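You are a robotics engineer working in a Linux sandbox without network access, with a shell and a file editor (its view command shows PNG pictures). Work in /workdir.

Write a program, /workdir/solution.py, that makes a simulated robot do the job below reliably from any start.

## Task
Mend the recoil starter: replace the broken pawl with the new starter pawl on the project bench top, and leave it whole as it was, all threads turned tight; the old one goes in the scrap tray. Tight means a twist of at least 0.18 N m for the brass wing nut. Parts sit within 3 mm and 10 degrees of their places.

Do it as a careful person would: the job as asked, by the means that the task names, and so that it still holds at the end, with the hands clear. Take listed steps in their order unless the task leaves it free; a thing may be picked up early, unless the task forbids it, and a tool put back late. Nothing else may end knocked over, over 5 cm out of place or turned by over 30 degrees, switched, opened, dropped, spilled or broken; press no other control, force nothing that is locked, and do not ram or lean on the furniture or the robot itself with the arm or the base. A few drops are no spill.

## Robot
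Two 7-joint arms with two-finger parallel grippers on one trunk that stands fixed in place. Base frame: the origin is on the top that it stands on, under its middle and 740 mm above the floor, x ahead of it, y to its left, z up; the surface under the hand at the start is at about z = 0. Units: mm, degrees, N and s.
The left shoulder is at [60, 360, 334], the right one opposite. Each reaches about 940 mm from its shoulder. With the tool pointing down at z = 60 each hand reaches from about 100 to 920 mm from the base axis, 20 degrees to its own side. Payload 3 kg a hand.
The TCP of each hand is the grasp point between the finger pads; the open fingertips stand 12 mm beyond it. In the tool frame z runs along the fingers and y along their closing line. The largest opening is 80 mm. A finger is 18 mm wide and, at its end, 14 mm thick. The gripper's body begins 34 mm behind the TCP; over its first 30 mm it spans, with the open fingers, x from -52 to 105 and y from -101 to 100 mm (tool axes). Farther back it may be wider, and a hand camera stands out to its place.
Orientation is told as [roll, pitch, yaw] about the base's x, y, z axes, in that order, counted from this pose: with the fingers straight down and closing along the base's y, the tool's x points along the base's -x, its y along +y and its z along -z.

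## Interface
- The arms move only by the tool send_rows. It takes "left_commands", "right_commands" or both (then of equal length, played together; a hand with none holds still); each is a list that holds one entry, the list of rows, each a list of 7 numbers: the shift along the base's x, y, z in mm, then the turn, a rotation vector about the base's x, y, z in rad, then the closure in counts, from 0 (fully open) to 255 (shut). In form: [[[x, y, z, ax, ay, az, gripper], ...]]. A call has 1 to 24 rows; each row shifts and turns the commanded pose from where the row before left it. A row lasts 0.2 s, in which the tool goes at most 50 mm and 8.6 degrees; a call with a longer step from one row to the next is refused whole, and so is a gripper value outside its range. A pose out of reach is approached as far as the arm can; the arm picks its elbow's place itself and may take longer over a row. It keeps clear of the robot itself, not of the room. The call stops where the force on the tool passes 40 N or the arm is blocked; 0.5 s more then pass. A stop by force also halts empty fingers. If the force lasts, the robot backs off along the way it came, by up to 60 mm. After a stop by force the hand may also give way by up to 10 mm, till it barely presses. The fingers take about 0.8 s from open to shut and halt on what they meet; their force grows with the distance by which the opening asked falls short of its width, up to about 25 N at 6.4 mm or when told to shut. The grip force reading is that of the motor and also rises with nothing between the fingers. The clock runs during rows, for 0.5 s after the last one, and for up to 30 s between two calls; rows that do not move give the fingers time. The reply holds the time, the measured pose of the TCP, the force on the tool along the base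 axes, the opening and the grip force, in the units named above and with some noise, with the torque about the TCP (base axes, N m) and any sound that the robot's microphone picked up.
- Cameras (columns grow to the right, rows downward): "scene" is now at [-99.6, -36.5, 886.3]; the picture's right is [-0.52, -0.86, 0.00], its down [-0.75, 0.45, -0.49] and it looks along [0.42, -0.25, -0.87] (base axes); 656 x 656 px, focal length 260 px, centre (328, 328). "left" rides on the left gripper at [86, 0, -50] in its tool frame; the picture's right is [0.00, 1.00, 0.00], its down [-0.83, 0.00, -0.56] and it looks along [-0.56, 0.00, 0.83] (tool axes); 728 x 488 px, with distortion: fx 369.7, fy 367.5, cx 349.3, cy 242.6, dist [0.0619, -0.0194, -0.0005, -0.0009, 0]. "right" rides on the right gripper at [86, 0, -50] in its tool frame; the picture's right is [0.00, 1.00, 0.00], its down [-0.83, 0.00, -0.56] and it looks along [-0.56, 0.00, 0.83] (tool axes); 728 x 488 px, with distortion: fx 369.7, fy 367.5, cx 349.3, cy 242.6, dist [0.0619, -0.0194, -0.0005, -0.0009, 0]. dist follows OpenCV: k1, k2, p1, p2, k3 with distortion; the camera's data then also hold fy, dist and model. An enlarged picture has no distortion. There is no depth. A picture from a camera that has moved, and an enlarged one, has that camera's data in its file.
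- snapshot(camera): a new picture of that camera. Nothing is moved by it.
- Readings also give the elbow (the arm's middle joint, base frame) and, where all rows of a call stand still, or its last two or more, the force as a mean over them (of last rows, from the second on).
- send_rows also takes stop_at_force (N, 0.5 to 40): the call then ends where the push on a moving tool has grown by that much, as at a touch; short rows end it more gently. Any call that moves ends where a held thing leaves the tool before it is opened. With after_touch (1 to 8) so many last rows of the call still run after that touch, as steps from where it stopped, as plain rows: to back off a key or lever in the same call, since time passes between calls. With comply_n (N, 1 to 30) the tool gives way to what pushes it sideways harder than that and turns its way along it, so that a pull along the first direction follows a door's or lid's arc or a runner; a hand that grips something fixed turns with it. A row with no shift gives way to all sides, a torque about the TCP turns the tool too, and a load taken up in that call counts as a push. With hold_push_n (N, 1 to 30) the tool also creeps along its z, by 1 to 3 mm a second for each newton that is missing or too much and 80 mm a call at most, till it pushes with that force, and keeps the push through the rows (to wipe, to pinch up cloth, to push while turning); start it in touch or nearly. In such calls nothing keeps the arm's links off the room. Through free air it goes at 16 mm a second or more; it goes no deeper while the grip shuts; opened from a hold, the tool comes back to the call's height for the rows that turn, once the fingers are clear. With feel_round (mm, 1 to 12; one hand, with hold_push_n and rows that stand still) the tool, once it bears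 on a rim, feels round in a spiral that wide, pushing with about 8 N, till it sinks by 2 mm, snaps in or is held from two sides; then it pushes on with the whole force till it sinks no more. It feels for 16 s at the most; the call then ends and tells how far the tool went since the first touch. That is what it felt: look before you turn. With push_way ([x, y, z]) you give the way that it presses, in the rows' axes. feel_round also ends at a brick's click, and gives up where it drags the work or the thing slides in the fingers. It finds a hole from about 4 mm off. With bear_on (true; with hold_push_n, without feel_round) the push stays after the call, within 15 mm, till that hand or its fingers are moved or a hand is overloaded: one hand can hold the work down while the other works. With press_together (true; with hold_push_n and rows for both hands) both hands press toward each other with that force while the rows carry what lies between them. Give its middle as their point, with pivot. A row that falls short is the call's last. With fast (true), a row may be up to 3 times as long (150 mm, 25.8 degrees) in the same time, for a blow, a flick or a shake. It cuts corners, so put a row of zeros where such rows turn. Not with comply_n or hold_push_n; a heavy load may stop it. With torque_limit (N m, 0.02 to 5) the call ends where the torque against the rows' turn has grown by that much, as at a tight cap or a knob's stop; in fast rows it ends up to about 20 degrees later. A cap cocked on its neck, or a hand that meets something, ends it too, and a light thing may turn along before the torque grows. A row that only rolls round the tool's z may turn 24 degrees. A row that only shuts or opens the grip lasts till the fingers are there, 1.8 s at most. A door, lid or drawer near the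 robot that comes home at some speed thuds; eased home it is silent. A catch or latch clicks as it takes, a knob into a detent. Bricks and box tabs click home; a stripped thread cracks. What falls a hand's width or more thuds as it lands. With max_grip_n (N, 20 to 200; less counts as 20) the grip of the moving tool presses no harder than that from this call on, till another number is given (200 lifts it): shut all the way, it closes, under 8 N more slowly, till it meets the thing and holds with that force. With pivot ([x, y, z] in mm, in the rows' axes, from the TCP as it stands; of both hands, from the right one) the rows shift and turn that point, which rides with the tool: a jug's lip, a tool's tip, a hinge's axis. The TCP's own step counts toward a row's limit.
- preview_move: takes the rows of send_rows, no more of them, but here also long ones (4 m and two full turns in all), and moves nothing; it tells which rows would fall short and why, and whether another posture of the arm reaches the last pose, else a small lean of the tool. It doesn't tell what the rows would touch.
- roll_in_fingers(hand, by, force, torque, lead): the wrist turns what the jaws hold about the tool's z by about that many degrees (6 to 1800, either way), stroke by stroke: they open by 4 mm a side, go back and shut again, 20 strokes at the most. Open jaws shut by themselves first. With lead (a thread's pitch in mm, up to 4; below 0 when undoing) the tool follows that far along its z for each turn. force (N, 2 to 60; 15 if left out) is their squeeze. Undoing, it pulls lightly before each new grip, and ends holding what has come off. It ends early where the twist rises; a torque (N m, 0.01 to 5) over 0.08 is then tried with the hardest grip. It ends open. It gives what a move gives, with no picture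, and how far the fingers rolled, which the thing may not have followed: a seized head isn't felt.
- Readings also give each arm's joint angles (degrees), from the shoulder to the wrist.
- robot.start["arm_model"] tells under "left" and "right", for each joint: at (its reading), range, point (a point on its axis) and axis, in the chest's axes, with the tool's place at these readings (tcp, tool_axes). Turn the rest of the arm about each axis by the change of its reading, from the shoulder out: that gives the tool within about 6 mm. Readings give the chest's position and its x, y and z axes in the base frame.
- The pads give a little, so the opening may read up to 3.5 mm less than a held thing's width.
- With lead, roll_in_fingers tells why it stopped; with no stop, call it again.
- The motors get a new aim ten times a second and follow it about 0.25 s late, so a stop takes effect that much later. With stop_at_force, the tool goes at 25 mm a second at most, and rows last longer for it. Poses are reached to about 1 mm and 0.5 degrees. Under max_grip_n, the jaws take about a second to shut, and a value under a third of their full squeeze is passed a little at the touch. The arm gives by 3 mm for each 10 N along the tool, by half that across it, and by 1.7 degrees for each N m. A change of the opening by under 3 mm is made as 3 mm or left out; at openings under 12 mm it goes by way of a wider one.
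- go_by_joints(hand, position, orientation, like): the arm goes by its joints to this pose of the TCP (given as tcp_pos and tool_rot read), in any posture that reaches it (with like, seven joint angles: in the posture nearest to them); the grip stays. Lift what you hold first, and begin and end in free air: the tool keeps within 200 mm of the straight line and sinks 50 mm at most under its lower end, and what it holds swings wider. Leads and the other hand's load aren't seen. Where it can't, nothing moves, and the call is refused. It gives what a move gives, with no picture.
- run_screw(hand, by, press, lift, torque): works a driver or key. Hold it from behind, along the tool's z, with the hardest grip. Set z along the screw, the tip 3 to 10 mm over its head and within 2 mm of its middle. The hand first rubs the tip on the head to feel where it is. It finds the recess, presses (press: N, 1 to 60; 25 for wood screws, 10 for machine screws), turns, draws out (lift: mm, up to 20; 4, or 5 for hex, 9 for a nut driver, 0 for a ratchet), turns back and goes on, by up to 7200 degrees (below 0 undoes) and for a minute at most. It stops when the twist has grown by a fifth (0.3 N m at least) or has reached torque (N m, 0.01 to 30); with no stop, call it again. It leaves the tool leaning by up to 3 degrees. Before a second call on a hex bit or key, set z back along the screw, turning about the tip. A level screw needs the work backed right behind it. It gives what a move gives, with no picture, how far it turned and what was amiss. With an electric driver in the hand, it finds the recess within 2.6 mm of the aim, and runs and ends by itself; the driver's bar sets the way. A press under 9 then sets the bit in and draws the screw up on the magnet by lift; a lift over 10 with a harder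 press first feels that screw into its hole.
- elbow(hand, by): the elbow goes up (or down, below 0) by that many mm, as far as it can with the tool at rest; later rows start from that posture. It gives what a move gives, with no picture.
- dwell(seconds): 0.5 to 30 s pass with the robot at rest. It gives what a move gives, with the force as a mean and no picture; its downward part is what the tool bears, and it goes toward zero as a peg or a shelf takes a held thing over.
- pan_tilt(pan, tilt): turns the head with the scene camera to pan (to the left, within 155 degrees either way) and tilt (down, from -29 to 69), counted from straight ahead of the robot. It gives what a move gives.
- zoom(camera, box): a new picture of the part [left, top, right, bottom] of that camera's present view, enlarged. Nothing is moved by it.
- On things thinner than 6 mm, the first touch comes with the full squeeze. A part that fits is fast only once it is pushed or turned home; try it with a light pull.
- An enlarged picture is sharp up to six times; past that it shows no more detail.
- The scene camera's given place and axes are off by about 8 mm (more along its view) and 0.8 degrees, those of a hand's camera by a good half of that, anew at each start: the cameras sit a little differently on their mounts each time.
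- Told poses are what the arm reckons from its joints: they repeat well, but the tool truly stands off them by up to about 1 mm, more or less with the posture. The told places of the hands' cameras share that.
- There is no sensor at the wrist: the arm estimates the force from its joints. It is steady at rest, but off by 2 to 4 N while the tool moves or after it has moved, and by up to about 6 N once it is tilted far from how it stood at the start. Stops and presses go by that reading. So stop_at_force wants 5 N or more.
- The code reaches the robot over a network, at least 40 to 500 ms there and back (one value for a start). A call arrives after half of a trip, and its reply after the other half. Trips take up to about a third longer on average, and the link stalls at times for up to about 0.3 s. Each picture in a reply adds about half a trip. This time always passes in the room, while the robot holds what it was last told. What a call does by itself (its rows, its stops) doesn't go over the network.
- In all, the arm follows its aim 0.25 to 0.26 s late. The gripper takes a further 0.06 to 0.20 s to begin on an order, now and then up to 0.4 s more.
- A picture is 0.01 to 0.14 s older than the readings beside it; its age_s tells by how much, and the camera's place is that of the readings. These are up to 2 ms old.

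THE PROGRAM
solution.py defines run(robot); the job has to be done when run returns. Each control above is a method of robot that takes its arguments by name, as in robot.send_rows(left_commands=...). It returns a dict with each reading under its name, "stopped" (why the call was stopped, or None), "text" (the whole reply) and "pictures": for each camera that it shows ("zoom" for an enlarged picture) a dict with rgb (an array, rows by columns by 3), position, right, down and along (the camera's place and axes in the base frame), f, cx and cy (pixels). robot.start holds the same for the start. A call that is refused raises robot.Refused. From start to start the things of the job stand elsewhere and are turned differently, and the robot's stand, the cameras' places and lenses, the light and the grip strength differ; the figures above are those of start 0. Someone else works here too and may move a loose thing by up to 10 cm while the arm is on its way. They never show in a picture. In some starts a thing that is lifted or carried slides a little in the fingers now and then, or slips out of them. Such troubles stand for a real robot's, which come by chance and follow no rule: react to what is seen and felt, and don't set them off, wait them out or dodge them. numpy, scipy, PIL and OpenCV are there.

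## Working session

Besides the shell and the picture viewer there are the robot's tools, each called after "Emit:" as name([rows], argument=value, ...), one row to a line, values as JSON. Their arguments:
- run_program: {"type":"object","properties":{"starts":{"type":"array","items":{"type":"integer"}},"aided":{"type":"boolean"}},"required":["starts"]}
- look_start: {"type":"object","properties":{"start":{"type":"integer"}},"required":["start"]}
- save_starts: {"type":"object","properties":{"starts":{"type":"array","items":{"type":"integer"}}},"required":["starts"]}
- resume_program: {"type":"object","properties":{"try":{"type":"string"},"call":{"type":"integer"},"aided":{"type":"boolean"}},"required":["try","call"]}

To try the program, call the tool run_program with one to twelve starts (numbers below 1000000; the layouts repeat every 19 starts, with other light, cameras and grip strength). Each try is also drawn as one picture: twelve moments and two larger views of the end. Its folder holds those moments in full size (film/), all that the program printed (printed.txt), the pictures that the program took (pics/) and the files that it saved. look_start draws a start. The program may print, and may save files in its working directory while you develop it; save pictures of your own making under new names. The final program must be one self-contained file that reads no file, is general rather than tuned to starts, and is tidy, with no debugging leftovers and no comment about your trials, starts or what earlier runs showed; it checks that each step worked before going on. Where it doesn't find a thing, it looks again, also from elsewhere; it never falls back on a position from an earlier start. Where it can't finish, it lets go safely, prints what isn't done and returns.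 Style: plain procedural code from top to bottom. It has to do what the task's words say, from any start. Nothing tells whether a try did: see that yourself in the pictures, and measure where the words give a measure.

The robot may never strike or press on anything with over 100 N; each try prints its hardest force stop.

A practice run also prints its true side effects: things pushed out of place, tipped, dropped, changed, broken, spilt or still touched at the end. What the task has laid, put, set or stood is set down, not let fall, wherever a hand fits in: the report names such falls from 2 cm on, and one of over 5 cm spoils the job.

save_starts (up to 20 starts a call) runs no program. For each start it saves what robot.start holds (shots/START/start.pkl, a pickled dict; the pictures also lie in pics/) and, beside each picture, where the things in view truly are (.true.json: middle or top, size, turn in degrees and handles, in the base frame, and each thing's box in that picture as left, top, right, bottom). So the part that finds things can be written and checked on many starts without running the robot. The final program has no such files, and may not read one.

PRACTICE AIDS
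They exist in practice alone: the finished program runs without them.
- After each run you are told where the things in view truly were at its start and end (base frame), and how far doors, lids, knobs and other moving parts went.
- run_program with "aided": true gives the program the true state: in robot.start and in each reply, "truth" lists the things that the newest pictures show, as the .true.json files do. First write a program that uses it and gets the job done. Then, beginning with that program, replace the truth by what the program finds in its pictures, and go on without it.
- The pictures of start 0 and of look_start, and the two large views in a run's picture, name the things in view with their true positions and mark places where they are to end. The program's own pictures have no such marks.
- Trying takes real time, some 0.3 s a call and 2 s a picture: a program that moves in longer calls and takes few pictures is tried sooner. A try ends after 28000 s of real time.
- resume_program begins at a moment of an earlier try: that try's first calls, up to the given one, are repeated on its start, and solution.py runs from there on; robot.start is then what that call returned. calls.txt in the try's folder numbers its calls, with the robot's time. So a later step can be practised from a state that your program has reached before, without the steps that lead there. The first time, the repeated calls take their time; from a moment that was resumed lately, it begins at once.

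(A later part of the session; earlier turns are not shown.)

```bash
cd /workdir && wc -l src/*.py && cat src/50_find.py
```

```text
   17 src/00_head.py
  142 src/10_geom.py
   69 src/20_parts.py
  130 src/30_vision.py
  101 src/32_search.py
   52 src/35_camera.py
  182 src/40_motion.py
  312 src/50_find.py
  333 src/60_handle.py
  134 src/70_nut.py
  135 src/80_job.py
 1607 total
# ---------------------------------------------------------------- finding things

LIKELY, SURE, CERTAIN = 0.4, 0.55, 0.7  # grades of agreement between a shape and a picture
BENCH_MIDDLE = pose_at(230, -100, 12)  # the search for the new pawl spreads out from here
LOOKOUTS = {"left": [(320, -130, 250, -70), (300, -220, 250, -10), (240, -60, 220, -60), (330, -100, 220, -150),
                     (250, 20, 220, -190)],
            "right": [(420, -400, 220, -20), (380, -300, 220, -30), (450, -520, 220, 20), (330, -150, 220, 60)]}


def starter_shape(job, without=None):
    """The starter with the parts that are on it now."""
    shape = HOUSING + SPINDLE + [piece for seat in SEATS for piece in placed(PIN_AND_RIBS, seat)]
    for name, pose in job["on"].items():
        if name != without:
            shape = shape + placed(PARTS[name]["shape"], pose)
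    return shape


def behind(view, shape, pose):
    """The view with a shape at a pose counted among what hides other things."""
    return dict(view, screens=view["screens"] + placed(shape, np.linalg.inv(view["frame"]) @ pose))


def look_past_load(job, hand):
    """A wide view in which the held part counts among what hides other things."""
    view = look(job, hand)
    if job["held"][hand]:
        name, held = job["held"][hand]
        view = behind(view, PARTS[name]["shape"], view["hand"] @ held)
    return view


def look_closely(job, hand, name, pose, margin):
    """An enlarged view of a part at a pose, with a margin in mm round it."""
    view = look(job, hand, middle_of(name, pose), PARTS[name]["size"] + margin)
    return behind(view, starter_shape(job), job["starter"])


def views_from_above(job, hand):
    """Go from lookout to lookout; yields each view, and the place on the bench in its middle."""
    for lookout in LOOKOUTS[hand]:
        here = hand_pose(job, hand)
        move(job, hand, raised(here, max(0, 200 - here[2, 3])))
        travel(job, hand, pose_at(*lookout))
        view = look_past_load(job, hand)
        yield view, pose_at(*carry_points(view["hand"], [100, 0, 0])[:2], 0)


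def survey_starter(job):
    """Search the bench for the starter: first for its round rim, then for the way that its housing is turned."""
    for view, ahead in views_from_above(job, "left"):
        _, pose = locate(view, RIM, ahead, 240, 0, (8, 8, 4))
        _, pose = locate_in_depth(view, RIM, pose, 12, 0)
        score, pose = locate(view, HOUSING, pose, 4, 180, (8, 8, 4, 5))
        if score > SURE:
            job["starter"] = pose_at(*pose[:2, 3], 0, yaw_of(pose))
            return
    raise Unfinished("the starter can't be found")


def calibrate_on_starter(job):
    """Look at the starter from several sides, to learn its place and that of the left camera on its hand."""
    for _ in range(3):
        survey_starter(job)
        x, y = job["starter"][:2, 3]
        travel(job, "left", pose_at(x, y, 190, -60))
        set_elbow(job, "left")
        views = [look(job, "left")]
        for dx, dy, z, yaw in (-10, 45, 135, -5), (35, -20, 135, -60), (-15, 30, 135, -120), (0, 0, 130, -185):
            travel(job, "left", pose_at(x + dx, y + dy, z, yaw))
            views.append(look(job, "left"))
        shape = HOUSING + placed(PLATE[:1], job["on"]["guide plate"])
        score, mount, pose = calibrate(views, shape, job["starter"])
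        if score > CERTAIN:
            job["mount"]["left"], job["starter"] = mount, pose
            return
    raise Unfinished("the starter can't be made out")


def see_starter(job):
    """Note where the starter stands now, from where the left hand is. Returns the view, or None
    if it had to be sought from elsewhere."""
    view = look_past_load(job, "left")
    _, pose = locate(view, RIM, job["starter"], 14, 0)
    score, pose = locate(view, HOUSING, pose, 2, 8)
    if score < CERTAIN:
        survey_starter(job)
        return None
    _, job["starter"] = refine([view], starter_shape(job, "wing nut"), pose, (2, 2, 0.5, 2), (1, 0.6, 0.6))
    return view


def survey_tray(job):
    """Search the bench for the scrap tray."""
    for view, ahead in views_from_above(job, "right"):
        _, pose = locate(view, TRAY, ahead, 180, 90, (8, 8, 4, 5))
        score, pose = locate_in_depth(view, TRAY, pose, 12, 3)
        if score > SURE:
            job["tray"] = pose_at(*pose[:2, 3], 0, yaw_of(pose))
            return
    raise Unfinished("the scrap tray can't be found")


def calibrate_on_tray(job):
    """Look at the tray from several sides, to learn its place and that of the right camera on its hand."""
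    for _ in range(3):
        survey_tray(job)
        x, y = job["tray"][:2, 3]
        views = []
        for dx, dy, z, yaw in (0, 0, 170, 0), (-20, -20, 130, 70), (10, 20, 130, -70):
            travel(job, "right", pose_at(x + dx, y + dy, z, yaw))
            views.append(look(job, "right"))
        score, mount, pose = calibrate(views, TRAY, job["tray"])
        if score > SURE:
            job["mount"]["right"], job["tray"] = mount, pose
            return
    raise Unfinished("the scrap tray can't be made out")


def lying(name, pose, rest, level):
    """A part's pose when it rests in a given way on a level, with its middle over that of another pose."""
    rested = pose_at(0, 0, 0, yaw_of(pose), rest)
    points = points_of(name, rested)
    return shifted(rested, [*(middle_of(name, pose) - points.mean(0))[:2], level - points[:, 2].min()])


def turns_of(name, rest):
    """By how many degrees either way a part that rests in a given way has to be tried."""
    return PARTS[name]["period"] / 2 if rest in (UPRIGHT, (180, 0, 0)) else 180


def levels(job):
    """What a loose part may come to lie on: its height, and from and to what distance from the stud it is found."""
    top = [(NUT_Z, 0, 35), (THREAD_Z, 0, 8)] if "guide plate" in job["on"] else [(PLATE_Z, 0, 30)]
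    return [(0, 70, np.inf), (12, 70, np.inf), (20, 70, 170), (REEL_Z, 0, 80)] + top


def other_things(job, name):
    """The shape, in the base frame, of all that has been found so far, but for one part."""
    things = [(starter_shape(job, name) + LABEL, job["starter"]), (PARTS_BOARD, job["board"]),
              (TRAY_EDGES + TRAY_WALLS, job["tray"])]
    things += [(PARTS[other]["shape"], pose) for other, pose in job["at"].items() if other != name]
    return [piece for shape, pose in things if pose is not None for piece in placed(shape, pose)]


def without_others(job, view, name):
    """The view with the edges of the other things struck out, so that none of them passes for a part."""
    back = np.linalg.inv(view["frame"])
    points, pixels, _, _ = outline_in(view, other_things(job, name), back)
    struck = np.zeros(view["rgb"].shape[:2], np.uint8)
    for pixel, depth in zip(pixels.astype(int).tolist(), carry_points(back, points)[:, 2]):
        cv2.circle(struck, pixel, int(1.2 * view["lens"][0] / depth + 1), 1, -1)
    return dict(view, struck=struck)


def match_part(job, view, name, near):
    """A part's best matches along the line of sight to a pose: as it may lie on anything, or else leaning any way."""
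    shape, middle, matches = PARTS[name]["shape"], pose_at(*middle_of(name, near)), [(0.0, near)]
    for rests, supports in (PARTS[name]["rests"], levels(job)), (ANY_WAY, [(4, 70, np.inf), (REEL_Z, 0, 80)]):
        trials = []
        for (level, inner, outer), rest in product(supports, rests):
            pose = lying(name, near, rest, level)
            pose = shifted(pose, (along_sight(view, middle, middle_of(name, pose)[2]) - middle)[:2, 3])
            if inner - 14 < np.hypot(*(middle_of(name, pose) - job["starter"][:3, 3])[:2]) < outer + 14:
                trials += candidates(view, shape, pose, 14, turns_of(name, rest))[:1]
        trials = [pose for _, pose in ranked(trials)]
        leaning = [climb([view], shape, pose) for pose in trials[:5]]
        matches += [refine([view], shape, pose) for pose in trials[:10]]
        matches += [(score - 0.06, pose) for score, pose in leaning]
        if ranked(matches)[0][0] > CERTAIN:
            break
    return ranked(matches)


def see_part(job, hand, name, least=SURE):
    """Look closely for a part where and as it is thought to lie, and note its pose; True if it is there."""
    part, near = PARTS[name], job["at"][name]
    score, pose = locate(look_closely(job, hand, name, near, 12), part["shape"], near, 12, min(30, part["period"] / 2))
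    if score > least:
        job["at"][name] = pose
    return score > least


def light_spots(job, view, name):
    """The lightest places on the dark reel that no known part accounts for."""
    back, green = np.linalg.inv(view["frame"]) @ job["starter"], view["tone"][..., 1].copy()
    for piece in starter_shape(job, name)[len(HOUSING):]:
        cv2.fillConvexPoly(green, cv2.convexHull(to_pixels(view, carry_points(back, piece["points"])).astype("i4")), 0)
    spots = grid(range(-70, 71), range(-70, 71), REEL_Z)
    pixels = to_pixels(view, carry_points(back, spots + (0, 0, 5))).reshape(141, 141, 2)
    green, spots = sample(green, pixels), spots.reshape(141, 141, 3)
    free = (green > 3) & (np.hypot(spots[..., 0], spots[..., 1]) < 70) & in_picture(view, pixels)
    light = cv2.GaussianBlur(np.clip(green - np.median(green), 0, 0.6) * free, (0, 0), 5)
    peaks = (light == cv2.dilate(light, np.ones((21, 21)))) & (light > 0.12)
    return [job["starter"] @ pose_at(*spot) for spot in spots[peaks][np.argsort(-light[peaks])[:3]]]


def hints_in(job, view, name, near, guess):
    """Yields places in a wide view where a part may lie, the likeliest first."""
    shape, rest_of_view = PARTS[name]["shape"], without_others(job, view, name)
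    areas = [(near, 6, 170), (shifted(near, (job["starter"] - near)[:2, 3]), 55, 70)]

    def outlines(rests):
        hints = [hint for rest in rests for middle, level, radius in areas for hint
                 in candidates(rest_of_view, shape, lying(name, middle, rest, level), radius, turns_of(name, rest))]
        hints = [refine([rest_of_view], shape, pose, *LOOSELY) for _, pose in ranked(hints)[:12 + 3 * len(rests)]]
        return [pose for score, pose in ranked(hints)[:3 * len(rests)] if score > 0.3]

    yield from outlines(PARTS[name]["rests"][:1])
    yield guess
    yield from light_spots(job, view, name)
    yield from outlines(PARTS[name]["rests"][1:])


def close_looks(job, hand, name, hints):
    """Enlarge one hinted place after another; yields sightings: a close view with the part's matches in it."""
    seen, eye = [], {"frame": hand_pose(job, hand) @ job["mount"][hand]}
    for hint in hints:
        place = along_sight(eye, pose_at(*middle_of(name, hint)), 0)[:2, 3]
        if len(seen) < 13 and all(np.hypot(*(place - other)) > 10 for other in seen):
            seen.append(place)
            view = look_closely(job, hand, name, hint, 22)
            yield view, match_part(job, without_others(job, view, name), name, hint)


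def meeting_point(name, sightings):
    """Where the lines of sight to the best matches of two sightings cross, or None if they don't."""
    eyes = np.array([view["frame"][:3, 3] for view, _ in sightings])
    rays = [middle_of(name, matches[0][1]) for _, matches in sightings] - eyes
    rays /= np.linalg.norm(rays, axis=1, keepdims=True)
    ends = eyes + rays * np.linalg.lstsq(np.c_[rays[0], -rays[1]], eyes[1] - eyes[0], rcond=None)[0][:, None]
    if rays[0] @ rays[1] < 0.975 and np.linalg.norm(ends[0] - ends[1]) < 16 and -20 < ends[:, 2].mean() < 120:
        return ends.mean(0)
    return None


def match_both(job, name, sightings):
    """A part's best match in two sightings from different sides; one that reaches into the starter doesn't count."""
    shape, things, found = PARTS[name]["shape"], placed(starter_shape(job, name), job["starter"]) + BENCH, []
    views = [view for view, _ in sightings]
    for (view, matches), other in zip(sightings, views[::-1]):
        for _, pose in matches[:6]:
            slid = [along_sight(view, pose, pose[2, 3] + rise) for rise in np.arange(-30, 31, 1.5)]
            found.append(climb(views, shape, max(slid, key=lambda trial: agreement(other, shape, trial))))
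    return best_of([match for match in found if within(things, points_of(name, match[1]), 3).mean() < 0.1], None)


def views_round(job, hand, near):
    """Yields views from above with the place in their middle: from several sides of a pose, then farther afield."""
    for turn in 35, -85, 80:
        goal = pose_at(*near[:2, 3], 190, MIDDLE_YAW[hand] + turn) @ pose_at(-20, 0, 0)
        away = wrist_from_shoulder(hand, goal)
        goal = with_room_to_turn(shifted(goal, away * max(0, ELBOW_ROOM / np.hypot(*away) - 1)))
        if in_reach(job, hand, goal):
            travel(job, hand, goal, 80)
            yield look(job, hand), near
    yield from views_from_above(job, hand)


def seek(job, hand, name):
    """Look for a loose part till views from two sides agree on it, and note its pose.
    One view won't do: the leaflet has drawings of the parts."""
    guess, earlier, best = job["at"][name], [], (0.0, None)
    for view, near in views_round(job, hand, guess):
        earlier.sort(key=lambda sighting: -sighting[1][0][0])
        leads, fresh = [matches[0][1] for _, matches in earlier[:3] if matches[0][0] > LIKELY], []
        for sighting in close_looks(job, hand, name, chain(leads, hints_in(job, view, name, near, guess))):
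            fresh.append(sighting)
            pairs = [(other, sighting) for other in earlier if max(other[1][0][0], sighting[1][0][0]) > LIKELY
                     and meeting_point(name, (other, sighting)) is not None]
            best = best_of([best, *(match_both(job, name, pair) for pair in pairs[:1])], None)
            if (best if earlier else sighting[1][0])[0] > CERTAIN:
                break
        if best[0] > 0.62:
            break
        earlier += fresh
    if best[0] < SURE:
        raise Unfinished(f"the {name} can't be found")
    job["at"][name] = best[1]


def survey_board(job):
    """Find the new pawl, and the parts board round it."""
    job["at"]["new pawl"] = BENCH_MIDDLE
    seek(job, "left", "new pawl")
    near = pose_at(*job["at"]["new pawl"][:2, 3], 0, yaw_of(job["at"]["new pawl"]))
    score, pose = locate(look(job, "left"), PARTS_BOARD, near, 70, 180)
    job["board"] = pose_at(*pose[:2, 3], 0, yaw_of(pose)) if score > SURE else near


def match_held(view, shape, pose, turn):
    """The agreement and the pose of a shape that may have slid, swung or turned in the fingers from a pose."""
    trials = [pose]
    for swing in 0, -12, 12:
        swung = view["hand"] @ pose_at(0, 0, -7, 0, (0, swing, 0)) @ pose_at(0, 0, 7) @ np.linalg.inv(view["hand"])
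        trials += [trial for _, trial in candidates(view, shape, swung @ pose, 8, turn)[:1]]
    return best_of([refine([view], shape, trial, *LOOSELY) for trial in trials], pose)


def see_held(job, hand):
    """Note how the part lies in the fingers; False if it can't be made out there."""
    name, held = job["held"][hand]
    if not holding(job, hand):
        return False
    part, near = PARTS[name], hand_pose(job, hand) @ held
    view = look_closely(job, hand, name, near, 6)
    for shape in [*part.get("finer", []), part["shape"]]:
        score, pose = match_held(view, shape, near, min(30, part["period"]))
        if score > SURE:
            job["held"][hand] = name, np.linalg.inv(view["hand"]) @ pose
            return True
    return False
```

```bash
cd /workdir && cat src/60_handle.py
```

```text
# ---------------------------------------------------------------- taking and placing parts
# A grasp is the hand's pose, the opening on the way there, and the width at which the jaws meet the part.

EASY_YAW = {"left": -85.0, "right": 25.0}
WRIST_RANGE, STROKE = (-205.0, 15.0), (-200.0, -20.0)
FORWARD_LEAN, BACKWARD_LEAN = {"guide plate": 62.0, "wing nut": 62.0, "new pawl": 56.0, "sound pawl": 56.0}, 24.0
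FINGER = np.vstack([grid(np.linspace(-10, 10, 7), np.linspace(-1, 15, 6), [-13, -7, 0]),
                    grid(np.linspace(-12, 12, 7), np.linspace(0, 32, 9), [10, 22])])
GRIPPER = np.vstack([grid(np.linspace(-34, 34, 11), np.linspace(-102, 102, 31), 33),
                     grid(np.linspace(-106, 42, 23), np.linspace(-45, 45, 14), 33),
                     grid(53, np.linspace(-100, 100, 41), np.linspace(44, 110, 12)),
                     grid(55, np.linspace(-50, 50, 13), np.linspace(120, 240, 15))])


def within_wrist_range(yaw):
    return WRIST_RANGE[0] < nearest_angle(yaw, MIDDLE_YAW["left"]) < WRIST_RANGE[1]


def proper_grasp(name, pose, easy):
    """The grasp on an upright part with which it can be put in its place, at the hand's yaw nearest to an easy one."""
    part = PARTS[name]
    goal = pose @ part["grasp"]
    yaw = nearest_angle(yaw_of(goal), easy, 180) if part["period"] else easy
    return pose_at(*goal[:3, 3], yaw), part["opening"], part["across"]


def grasp_across(name, pose, yaw, aside, depth):
    """A grasp on a part however it lies, some mm beside its middle and with the fingertips a depth below where
    they touch it. Also returns its flaw: how far the touches miss being opposite each other, or lie on a wedge.
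    An overturned plate is taken leaning back, so that leaning forward can then stand it on its rim."""
    goal = pose_at(*middle_of(name, pose), yaw) @ pose_at(aside, 0, 0)
    points = carry_points(np.linalg.inv(goal), points_of(name, pose))
    floor, points = points[:, 2].min(), points[abs(points[:, 0]) < 8]
    y = points[:, 1]
    one, other = points[y > y.max() - 1].mean(0), points[y < y.min() + 1].mean(0)
    goal = goal @ pose_at(0, (y.min() + y.max()) / 2, max(min(one[2], other[2]) - depth, floor + 1.8) + 12)
    if name == "guide plate" and tilt_of(pose) > 150:
        goal = goal @ pose_at(0, 0, -6, 0, (0, -BACKWARD_LEAN, 0)) @ pose_at(0, 0, 7)
    wedge = np.ptp(y) - np.ptp(y[abs(points[:, 0]) < 5.7])
    return (goal, min(80, np.ptp(y) + 11), np.ptp(y)), np.hypot(*(one - other)[::2]) + 4 * wedge


def tipping_yaw(pose, near):
    """The hand's yaw at which leaning it forward tips a fallen part toward upright; else one in line with the part."""
    if not 15 < tilt_of(pose) < 165:
        return nearest_angle(yaw_of(pose), near, 180)
    return nearest_angle(np.degrees(np.arctan2(-pose[1, 2], -pose[0, 2])), near)


def clashes(things, goal, opening, margin=0.0):
    """How many points of the gripper and its open fingers, widened by a margin, would lie in the things."""
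    finger = FINGER * (1 + margin / 10, 1 + margin / 15, 1) + (0, opening / 2, 0)
    return within(things, carry_points(goal, np.vstack([finger, finger * (1, -1, 1), GRIPPER]))).sum()


def choose_grasp(job, hand, name, failed):
    """The best grasp on a loose part that has room, is in reach and is unlike those that failed:
    the proper one for a part that is to be fitted, or that for tipping it upright, or else a narrow and firm one."""
    pose, things = job["at"][name], other_things(job, name) + BENCH

    def cost(grasp, drawback):
        goal, opening, across = grasp
        strain = (max(0, abs(nearest_angle(yaw_of(goal) - MIDDLE_YAW[hand], 0)) - 100)
                  + max(0, ELBOW_ROOM + 30 - np.hypot(*wrist_from_shoulder(hand, goal))) / 2
                  + 5 * overreach(carry_points(goal, GRIPPER)))
        tips = (name != "broken pawl" and tilt_of(pose) > 35 and within_wrist_range(yaw_of(goal))
                and abs(tipping_yaw(np.linalg.inv(goal) @ pose, 0)) < 4)
        repeats = sum(np.linalg.norm((goal - other)[:3, 3]) < 5 and (goal[:2, 0] @ other[:2, 0]) > 0.9
                      for other in (pose @ held for held in failed))
        hits, grazes = clashes(things, goal, opening), clashes(things, goal, opening, 3)
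        return (drawback + 100 * (hits > 0) + hits + min(grazes, 15) + strain + 40 * repeats + 100 * (across < 10)
                - 50 * tips)

    proper = []
    if tilt_of(pose) < 10 and name != "broken pawl":
        goal, opening, across = proper_grasp(name, pose, EASY_YAW[hand])
        proper = [(goal @ pose_at(0, 0, 0, turn), opening, across) for turn in (0, 180)]
        if cost(proper[0], 0) < 30 and in_reach(job, hand, goal):
            return proper[0]
    options = [(cost(grasp, -70), grasp) for grasp in proper]
    for yaw in nearest_angle(tipping_yaw(pose, 0), MIDDLE_YAW[hand], 10) + np.arange(-150, 151, 10):
        trials = [(grasp_across(name, pose, yaw, aside, depth), abs(aside) - 2 * depth)
                  for aside in (0, -6, 6) for depth in (7, 5.5, 4, 2.5)]
        options.append(min(((cost(grasp, drawback + 2 * flaw + grasp[2] / 2), grasp)
                            for (grasp, flaw), drawback in trials), key=lambda option: option[0]))
    for _, grasp in sorted(options, key=lambda option: option[0]):
        if in_reach(job, hand, grasp[0]):
            return grasp
    raise OutOfReach(f"the {name} is out of the {hand} hand's reach")


def close_on(job, hand, name, pose, grasp):
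    """Come down round a part that lies at a pose and shut the jaws, softly at first; True if they have it."""
    goal, opening, across = grasp
    move(job, hand, raised(goal, max(24, (hand_pose(job, hand) - goal)[2, 3])), raised(goal, 24), width=opening)
    settle(job, hand, raised(goal, 24), 0.6)
    if lower(job, hand, goal[2, 3]) < 2.5:
        grip(job, hand, max(across - 2, 1))
        if -6.5 < grip(job, hand, 0) - across < 3.5 and holding(job, hand):
            job["held"][hand] = name, np.linalg.inv(hand_pose(job, hand)) @ pose
            return True
    grip(job, hand, opening)
    move(job, hand, raised(hand_pose(job, hand), 30))
    return False


def lift_off(job, hand):
    """Draw the held part gently up, clear of any pin or stud; True unless it is held back."""
    name, _ = job["held"][hand]
    top = hand_pose(job, hand)[2, 3] + PARTS[name]["lift"]
    for _ in range(2):
        count = int(top - hand_pose(job, hand)[2, 3]) + 1
        if not send(job, hand, [[0, 0, 1, 0, 0, 0]] * count + [STILL], stop_at_force=6) or not holding(job, hand):
            job["on"].pop(name, None)
            job["at"].pop(name, None)
            return True
    return False


def open_jaws(job, hand):
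    """Open the jaws round the held part and rise clear of it."""
    name, _ = job["held"][hand]
    job["held"][hand] = None
    grip(job, hand, min(80, max(PARTS[name]["opening"], job["now"][hand + "_width"] + 12)))
    here = hand_pose(job, hand)
    move(job, hand, raised(here, 10), raised(pose_at(*here[:3, 3], yaw_of(here)), 35))


def let_go(job, hand):
    """Release the part and see where it lies now, also if it had slipped out before."""
    name, held = job["held"][hand]
    job["at"][name], kept = hand_pose(job, hand) @ held, holding(job, hand)
    open_jaws(job, hand)
    if not (kept and tilt_of(job["at"][name]) < 10 and see_part(job, hand, name, 0.62)):
        seek(job, hand, name)


def pick_up(job, hand, name):
    """Take a loose part from wherever it lies. If that fails twice, another one may have been moved into the way."""
    failed = []
    for _ in range(12):
        goal, opening, _ = choose_grasp(job, hand, name, failed)
        travel(job, hand, raised(goal, 40), opening)
        if not see_part(job, hand, name):
            before = middle_of(name, job["at"][name])
            seek(job, hand, name)
            if np.linalg.norm(middle_of(name, job["at"][name]) - before) > 4:
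                continue
        grasp, over = choose_grasp(job, hand, name, failed), raised(hand_pose(job, hand), -40)
        if np.linalg.norm((grasp[0] - over)[:3, 3]) > 15 or grasp[0][:3, 0] @ over[:3, 0] < 0.8:
            travel(job, hand, raised(grasp[0], 40), grasp[1])
        failed.append(np.linalg.inv(job["at"][name]) @ grasp[0])
        if not close_on(job, hand, name, job["at"][name], grasp):
            for loose in job["at"] if len(failed) == 2 else [name]:
                seek(job, hand, loose)
        elif lift_off(job, hand) and holding(job, hand):
            return
        else:
            let_go(job, hand)
    raise Unfinished(f"the {name} can't be picked up")


def free_spots(job, name):
    """Clear places on the bench between the arms, those near the starter first."""
    spots = grid(range(180, 281, 10), range(-100, 71, 10), 0)
    spots = spots[np.hypot(*(spots[:, :2] - SHOULDER["left"]).T) > 365]

    def distance(pose):
        return np.hypot(*(spots[:, :2] - pose[:2, 3]).T)

    room = np.minimum(distance(job["starter"]) - 180, distance(job["board"]) - 110)
    for other, pose in job["at"].items():
        room = np.minimum(room, distance(pose) - PARTS[other]["size"] - PARTS[name]["size"] - 30)
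    return spots[np.argsort(0.01 * distance(job["starter"]) - np.minimum(room, 0))[:25]]


def hand_on(job, hand, place, yaw, lean=0.0):
    """The hand's pose over a place at which its load comes down on it, or the hand itself nearly does."""
    name, held = job["held"][hand]
    goal = pose_at(*place, yaw, (0, lean, 0))
    points = np.vstack([points_of(name, held), [(-9, 0, -16.5), (9, 0, -16.5), (52, 0, 44)]])
    return raised(goal, place[2] - carry_points(goal, points)[:, 2].min())


def set_down(job, hand, goal):
    """Lower the held part till it bears and let go of it; True if it stayed in the fingers till then."""
    over = pose_at(*goal[:2, 3], goal[2, 3] + 12 + tilt_of(goal), yaw_of(goal))
    if holding(job, hand) and travel(job, hand, over) and tilt_of(goal) > 1:
        if move(job, hand, raised(goal, 40), raised(goal, 15)):
            travel(job, hand, over)
    if holding(job, hand):
        lower(job, hand, goal[2, 3] - 3)
    kept = holding(job, hand)
    let_go(job, hand)
    return kept


def set_aside(job, yaw=EASY_YAW["left"], lean=0.0):
    """Put what the left hand holds where there is room to take it again, fetching it if it slips out.
    The new pawl can go back on its board; there the hand leans away from the other arm's foot."""
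    name, _ = job["held"]["left"]

    def hindrance(goal):
        pose = goal @ job["held"]["left"][1]
        again, opening, _ = proper_grasp(name, pose, yaw)
        if tilt_of(pose) > 45:
            again = pose_at(*goal[:3, 3], tipping_yaw(pose, 0))
        return clashes(things, goal, opening) + clashes(things, again, opening)

    for _ in range(6):
        things = other_things(job, name)
        places = [(spot, yaw) for spot in free_spots(job, name)]
        if name == "new pawl":
            places[:0] = product([carry_points(job["board"], [0, 0, 12])], (-40, -30, -20, -50) if lean else [yaw])
        goals = [hand_on(job, "left", *place, lean) for place in places]
        if set_down(job, "left", min(goals, key=hindrance)):
            return
        pick_up(job, "left", name)
        lean = 0.0
    raise Unfinished(f"the {name} keeps slipping out of the fingers")


def set_right(job):
    """Put a badly held part down so that it can be taken better. One that is overturned is tipped onto its side,
    and one on its side toward upright; or it is turned so that it can be tipped next time."""
    name, held = job["held"]["left"]
    tilt, turn = tilt_of(held), tipping_yaw(held, 0)
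    if tilt < 35:
        set_aside(job)
    elif abs(turn) < 25:
        set_aside(job, lean=min(FORWARD_LEAN[name], tilt - 85 if tilt > 115 else tilt))
    else:
        set_aside(job, np.clip(MIDDLE_YAW["left"] - turn, *STROKE))


def hover_over(job, goal_of):
    """Bring the left hand to a pose that depends on the starter's, and see that the starter is there.
    False if the hand lost what it held."""
    for _ in range(4):
        if not travel(job, "left", goal_of(job["starter"])):
            return False
        before = job["starter"]
        if see_starter(job) and np.linalg.norm((job["starter"] - before)[:3, 3]) < 8:
            return True
    raise Unfinished("the starter can't be made out")


def take_off(job, name):
    """Lift a part off the starter and stand it on the bench."""
    def grasp(starter):
        return proper_grasp(name, starter @ job["on"][name], EASY_YAW["left"])

    for _ in range(4):
        grip(job, "left", PARTS[name]["opening"])
        hover_over(job, lambda starter: raised(grasp(starter)[0], 48))
        if close_on(job, "left", name, job["starter"] @ job["on"][name], grasp(job["starter"])):
            if lift_off(job, "left"):
                set_aside(job)
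                return
            open_jaws(job, "left")
    raise Unfinished(f"the {name} won't come off")


def hand_for(job, pose):
    """The left hand's pose that brings the held part to a pose."""
    name, held = job["held"]["left"]
    if tilt_of(held) < 2.5:
        held = pose_at(*carry_points(held, [0, 0, 5]), yaw_of(held)) @ pose_at(0, 0, -5)
    if PARTS[name]["period"] < 360:
        yaw = yaw_of(pose @ np.linalg.inv(held))
        pose = pose @ pose_at(0, 0, 0, nearest_angle(yaw, np.mean(STROKE), 180) - yaw)
    return pose @ np.linalg.inv(held)


def held_properly(job):
    """See whether the part in the left hand lies near enough to its proper grasp to be put in its place."""
    if not see_held(job, "left"):
        return False
    name, held = job["held"]["left"]
    off = held @ PARTS[name]["grasp"]
    return (tilt_of(off) < 8 and np.hypot(*off[:2, 3]) < 7 and -7 < off[2, 3] < 2.5
            and abs(job["now"]["left_width"] - PARTS[name]["across"]) < 4)


def lower_onto(job, home):
    """Carry the held part over its pin or stud and lower it there, feeling round for its hole if it bears too soon.
    True if it went all the way down."""
    name, _ = job["held"]["left"]
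    lift = PARTS[name]["lift"] - (home[2, 3] - NUT_Z if name == "wing nut" else 0)

    def above(starter, by):
        return raised(hand_for(job, starter @ home), by)

    for _ in range(3):
        if not hover_over(job, lambda starter: above(starter, max(lift + 8, 90 - home[2, 3]))):
            return False
        if move(job, "left", above(job["starter"], lift + 4)) or not held_properly(job):
            return False
        settle(job, "left", above(job["starter"], lift))
        bottom = above(job["starter"], -1.5)[2, 3]
        if lower(job, "left", bottom) > 3 and holding(job, "left"):
            send(job, "left", [STILL] * 2, hold_push_n=6, feel_round=2)
        if hand_pose(job, "left")[2, 3] - bottom <= 3 or not holding(job, "left"):
            return True
        move(job, "left", raised(hand_pose(job, "left"), lift))
    return False


def gone_home(job, name, home):
    """Whether a part that has just been seen sits at a pose on the starter; if so, it is noted as fitted."""
    off = np.linalg.inv(job["starter"] @ home) @ job["at"][name]
    turn = abs(yaw_of(off)) if PARTS[name]["period"] == 360 else 0
    if np.linalg.norm(off[:3, 3]) < 2.5 and max(tilt_of(off), turn) < 7:
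        job["on"][name] = home @ pose_at(0, 0, 0, yaw_of(off))
        del job["at"][name]
    return name in job["on"]


def put_on(job, name, home):
    """Fetch a loose part and fit it at a pose on the starter. Where it lies badly in the fingers,
    it is set down and taken anew."""
    for _ in range(14):
        pick_up(job, "left", name)
        proper = held_properly(job)
        if proper and not within_wrist_range(yaw_of(hand_for(job, job["starter"] @ home))):
            set_aside(job, WRIST_RANGE[1])
        elif (proper and lower_onto(job, home)) or not holding(job, "left"):
            let_go(job, "left")
        else:
            set_right(job)
        if gone_home(job, name, home):
            return
    raise Unfinished(f"the {name} won't go on")
```

```bash
cd /workdir && cat src/80_job.py && cat src/20_parts.py && cat src/00_head.py
```

```text
# ---------------------------------------------------------------- the job

RIGHT_REST = pose_at(430, -620, 350)
RIGHT_ASIDE = [339, -765, 352], [0, 0, 14], [17, -25, -65, 125, -25, 70, -50]
RIGHT_READY = [430, -620, 350], [0, 0, 0], [-35, -15, 0, 135, 0, 60, -35]
LEFT_REST = [pose_at(250, 0, 300, -60), pose_at(230, 180, 500, -45)]


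def make_room_for_left(job):
    travel(job, "right", RIGHT_REST)
    go_by_joints(job, "right", *RIGHT_ASIDE)


def make_room_for_right(job):
    travel(job, "left", LEFT_REST[0])
    move(job, "left", LEFT_REST[1])
    go_by_joints(job, "right", *RIGHT_READY)


def find_the_things(job):
    calibrate_on_tray(job)
    make_room_for_left(job)
    move(job, "left", pose_at(350, -120, hand_pose(job, "left")[2, 3]))
    calibrate_on_starter(job)
    survey_board(job)


def open_the_starter(job):
    unscrew_nut(job)
    take_off(job, "guide plate")


def hover_over_pawls(job, turn=90):
    hover_over(job, lambda starter: pose_at(*starter[:2, 3], 122, nearest_angle(yaw_of(starter) + turn, -95, 180)))


def keep_seated(job, name):
    """See that a pawl still sits in its seat, and put it back if it has been knocked out."""
    hover_over_pawls(job)
    seat = job["on"].pop(name)
    job["at"][name] = job["starter"] @ seat
    if not see_part(job, "left", name):
        seek(job, "left", name)
    if not gone_home(job, name, seat):
        put_on(job, name, seat)


def swap_the_pawl(job):
    """See which of the two pawls is the broken one, take it out and put the new one in its seat."""
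    for turn in 90, 50, 130:
        hover_over_pawls(job, turn)
        view = behind(look(job, "left", carry_points(job["starter"], [0, 0, 55]), 36), SPINDLE, job["starter"])
        leads = [refine([view], STUMP, job["starter"] @ seat, (0.5, 0.5, 0.3, 2))[0]
                 - refine([view], PAWL, job["starter"] @ seat, (0.5, 0.5, 0.3, 2))[0] for seat in SEATS]
        if min(leads) < -0.05 and max(leads) > 0.05:
            break
    else:
        raise Unfinished("the broken pawl can't be told from the sound one")
    seat = SEATS[np.argmax(leads)]
    job["on"].update({"broken pawl": seat, "sound pawl": SEATS[np.argmin(leads)]})
    take_off(job, "broken pawl")
    put_on(job, "new pawl", seat)
    keep_seated(job, "sound pawl")
    keep_seated(job, "new pawl")


def close_the_starter(job):
    put_on(job, "guide plate", pose_at(0, 0, PLATE_Z))
    put_on(job, "wing nut", pose_at(0, 0, THREAD_Z, 38))
    screw_nut_down(job)


def hover_over_tray(job):
    """Bring the right hand over the tray and see that it is there; False if the hand lost what it held."""
    for _ in range(4):
        if not travel(job, "right", pose_at(*job["tray"][:2, 3], 85, 0) @ pose_at(-15, 0, 0)):
            return False
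        score, pose = locate(look_past_load(job, "right"), TRAY, job["tray"], 20, 10)
        if score > SURE:
            job["tray"] = pose
            return True
        survey_tray(job)
    raise Unfinished("the scrap tray can't be made out")


def scrap_the_broken_pawl(job):
    """The left arm makes room, and the right one, which reaches the tray, lays the broken pawl in it."""
    name = "broken pawl"
    make_room_for_right(job)
    for _ in range(6):
        try:
            pick_up(job, "right", name)
        except OutOfReach:
            make_room_for_left(job)
            move(job, "left", LEFT_REST[0])
            pick_up(job, "left", name)
            set_aside(job)
            make_room_for_right(job)
            continue
        if not hover_over_tray(job):
            let_go(job, "right")
        elif set_down(job, "right", hand_on(job, "right", (*job["tray"][:2, 3], 4), 0)):
            x, y, z = carry_points(np.linalg.inv(job["tray"]), middle_of(name, job["at"][name]))
            if abs(x) < 65 and abs(y) < 50 and z < 25:
                move(job, "right", raised(hand_pose(job, "right"), 100))
                return
    raise Unfinished("the broken pawl won't stay in the scrap tray")


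def stand_back(job):
    """Lay down whatever is still in a hand, and raise the hands."""
    for hand in "left", "right":
        if holding(job, hand):
            lower(job, hand, 14)
        grip(job, hand, min(80, job["now"][hand + "_width"] + 14))
        here = hand_pose(job, hand)
        move(job, hand, raised(here, max(0, 200 - here[2, 3])))


def run(robot):
    job = {"robot": robot, "now": robot.start, "starter": np.eye(4), "tray": None, "board": None, "twists": [],
           "mount": {"left": MOUNT, "right": MOUNT}, "width": {"left": 80, "right": 80},
           "lens": {hand: make_view(robot.start["pictures"][hand], MOUNT) for hand in ("left", "right")},
           "held": {"left": None, "right": None}, "at": {},
           "on": {"guide plate": pose_at(0, 0, PLATE_Z), "wing nut": pose_at(0, 0, NUT_Z)}}
    steps = [find_the_things, open_the_starter, swap_the_pawl, close_the_starter, scrap_the_broken_pawl]
    for number, step in enumerate(steps):
        try:
            step(job)
        except (Unfinished, robot.Refused) as reason:
            left_over = ", ".join(later.__name__.replace("_", " ") for later in steps[number:])
            print(f"Stopped, as {reason}. Not done: {left_over}.")
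            stand_back(job)
            return
    print("Done: the new pawl is in, the starter is closed and the broken pawl lies in the scrap tray.")
# ---------------------------------------------------------------- the things, in mm
# The starter's origin is on the bench under its stud, with x toward the pull handle.
# A part's origin is in the middle of its underside; a pawl's y runs from its eye to its tip.

REEL_Z, PLATE_Z, NUT_Z, THREAD_Z, PITCH = 49.0, 62.0, 74.0, 81.5, 1.25
SEATS = [pose_at(31, 0, REEL_Z), pose_at(-31, 0, REEL_Z, 180)]

EYE = placed([cylinder(5.5, 0, 11)], pose_at(0, -10, 0))
PAWL = EYE + [prism([(4.5, -6.8), (5.3, -2), (5.3, 9.5), (-5.3, 15.5), (-5.3, -2), (-4.5, -6.8)], 0, 11,
                    uprights=[(5.3, 9.5), (-5.3, 15.5)])]
BEVELLED_PAWL = placed([cylinder(5.6, 0.6, 10.6), ring(5.1, 11.1), ring(3.65, 11.1)], pose_at(0, -10.1, 0)) + [
    prism([(4.3, -6.6), (5.1, -2), (5.2, 9.45), (-5.3, 15.4), (-5.1, -2), (-4.3, -6.6)], 0, 11.1,
          uprights=[(5.5, 9.7), (-5.5, 16.1)])]
STUMP = EYE + [prism([(4.5, -6.8), (5.3, -2), (5.3, 7.5), (-0.8, 4), (-0.8, -6.8)], 0, 11, uprights=[(5.3, 7.5)]),
               prism([(-0.8, -6.8), (-0.8, 4), (-5.3, 6.5), (-5.3, -2), (-4.5, -6.8)], 0, 11,
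                     uprights=[(-5.3, 6.5)])]
PLATE = [cylinder(28.8, 0, 11.3, 1.5), ring(28.8, 8.4, 1.5), ring(4.6, 11.8), ring(25.7, -0.2, 1.5)]
WING = placed([prism([(8, 1), (13, 3), (18.5, 9.5), (18.5, 17.5), (14.5, 18), (8, 9.5)], -1.8, 1.8)],
              pose_at(0, 0, 0, 0, (90, 0, 0)))
NUT = [cylinder(8.6, 0, 10.6), ring(4.65, 10.7)] + WING + placed(WING, pose_at(0, 0, 0, 180))

RIM = [ring(65.68, REEL_Z, 3), ring(72.45, 50, 3), ring(75.56, 49.62, 3)]
BOARD = [(-92.5, -87.6), (136.6, -87.6), (136.6, 87.6), (-92.5, 87.6)]
HOUSING = RIM + [line([(x, y, 19.1) for x, y in BOARD], 4, True), screen(prism(BOARD, 0, 19)),
                 screen(cylinder(75, 20, 48.5)), screen(box(75, 127, -9, 9, 28, 48)),
                 screen(box(104, 128, -41, 41, 24, 51))]
HOUSING += [placed([ring(10.1, 21.5, 1.5)], pose_at(0, 0, 0, lug) @ pose_at(81.7, 0, 0))[0] for lug in (135, 50, -50)]
LABEL = [line([(81.4, -77.1, 20), (131, -77.1, 20), (131, -62.8, 20), (81.4, -62.8, 20)], 2.5, True)]
SPINDLE = [cylinder(12.95, REEL_Z, 60.5, 1.5), cylinder(7, 61, 70), cylinder(3.9, 70, 85.5), ring(2.95, 88.1)]
PIN_AND_RIBS = (placed([cylinder(2.5, 0, 9)], pose_at(0, -10, 0))
                + [box(x, x + 2.9, -3, 10.7, 0, 3.9, 1.5) for x in (-9.2, 6.3)])
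TRAY_EDGES = [line([(x, y, z), (-x, y, z), (-x, -y, z), (x, -y, z)], 3, True)
              for x, y, z in ((70, 55, 30), (65, 50, 30), (70, 55, 0), (65, 50, 4))]
TRAY = TRAY_EDGES[:2]
TRAY_WALLS = [screen(box(*wall, 0, 30)) for wall in ((-70, 70, 50, 55), (-70, 70, -55, -50), (65, 70, -55, 55),
                                                     (-70, -65, -55, 55))]
PARTS_BOARD = [box(-55, 55, -50, 50, 0, 12, 2.5),
               line([(35, -31, 12.1), (-35, -31, 12.1), (-35, -45.5, 12.1), (35, -45.5, 12.1)], 2.5, True)]
BENCH = [screen(box(-2000, 2000, -2000, 2000, -100, 0, 1000))]

UPRIGHT = (0, 0, 0)
PAWL_RESTS = [UPRIGHT, (0, 90, 0), (0, -90, 0), (0, 180, 0)]
PLATE_RESTS = [UPRIGHT] + [(tilt, 0, 0) for tilt in (20, 40, 60, 90, 130, 155, 180)]
NUT_RESTS = [UPRIGHT, (90, 0, 0), (88, 17, -17), (88, -17, 17), (133, 0, 0), (180, 0, 0)]
ANY_WAY = [(tilt * np.cos(a), tilt * np.sin(a), 0) for tilt in (30, 60, 90, 120, 150)
           for a in np.radians(range(0, 360, 45))]

# grasp: the hand's pose on the part; across: the part's width there; opening: the jaws' on the way to it;
# period: the turn after which it looks the same (0: any); lift: how far it rises to clear its pin or stud;
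# rests: the ways in which it can lie, as rotation vectors; finer: shapes that fit it better from very near.
PARTS = {
    "wing nut": dict(shape=NUT, size=20, grasp=pose_at(0, 0, 15.5), across=17.2, opening=48, period=180,
                     lift=16, rests=NUT_RESTS),
    "guide plate": dict(shape=PLATE, size=31, grasp=pose_at(0, 0, 15), across=57.5, opening=80, period=0,
                        lift=19, rests=PLATE_RESTS),
    "broken pawl": dict(shape=STUMP, size=17, grasp=pose_at(0, -4, 18.3), across=22.2, opening=36, period=360,
                        lift=13, rests=PAWL_RESTS + [(-90, 0, 0)]),
    "new pawl": dict(shape=PAWL, size=17, grasp=pose_at(-2.1, 0, 15, 11.7), across=30.8, opening=44, period=360,
                     lift=13, rests=PAWL_RESTS, finer=[BEVELLED_PAWL]),
}
PARTS["sound pawl"] = PARTS["new pawl"]


def points_of(name, pose):
    return carry_points(pose, joined(PARTS[name]["shape"])["points"])


def middle_of(name, pose):
    return points_of(name, pose).mean(0)
"""Mend the recoil starter.

The left hand unscrews the wing nut, lifts off the guide plate, swaps the broken pawl for the new one and closes
the starter again; the right hand then lays the broken pawl in the scrap tray. Things are found by fitting the
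edges of their shapes to the hand cameras' pictures, anew before each grasp and after each release.

What is known is kept in one dict, the job: the poses of the "starter", the "tray" and the parts "board"; the parts
that are "on" the starter (in its frame), that lie loose "at" a pose (in the base frame) or that are "held" (in the
hand's frame); each camera's "mount" on its hand; and the robot's last reply, "now".
"""
from itertools import chain, product

import cv2
import numpy as np
from scipy.spatial.transform import Rotation
```

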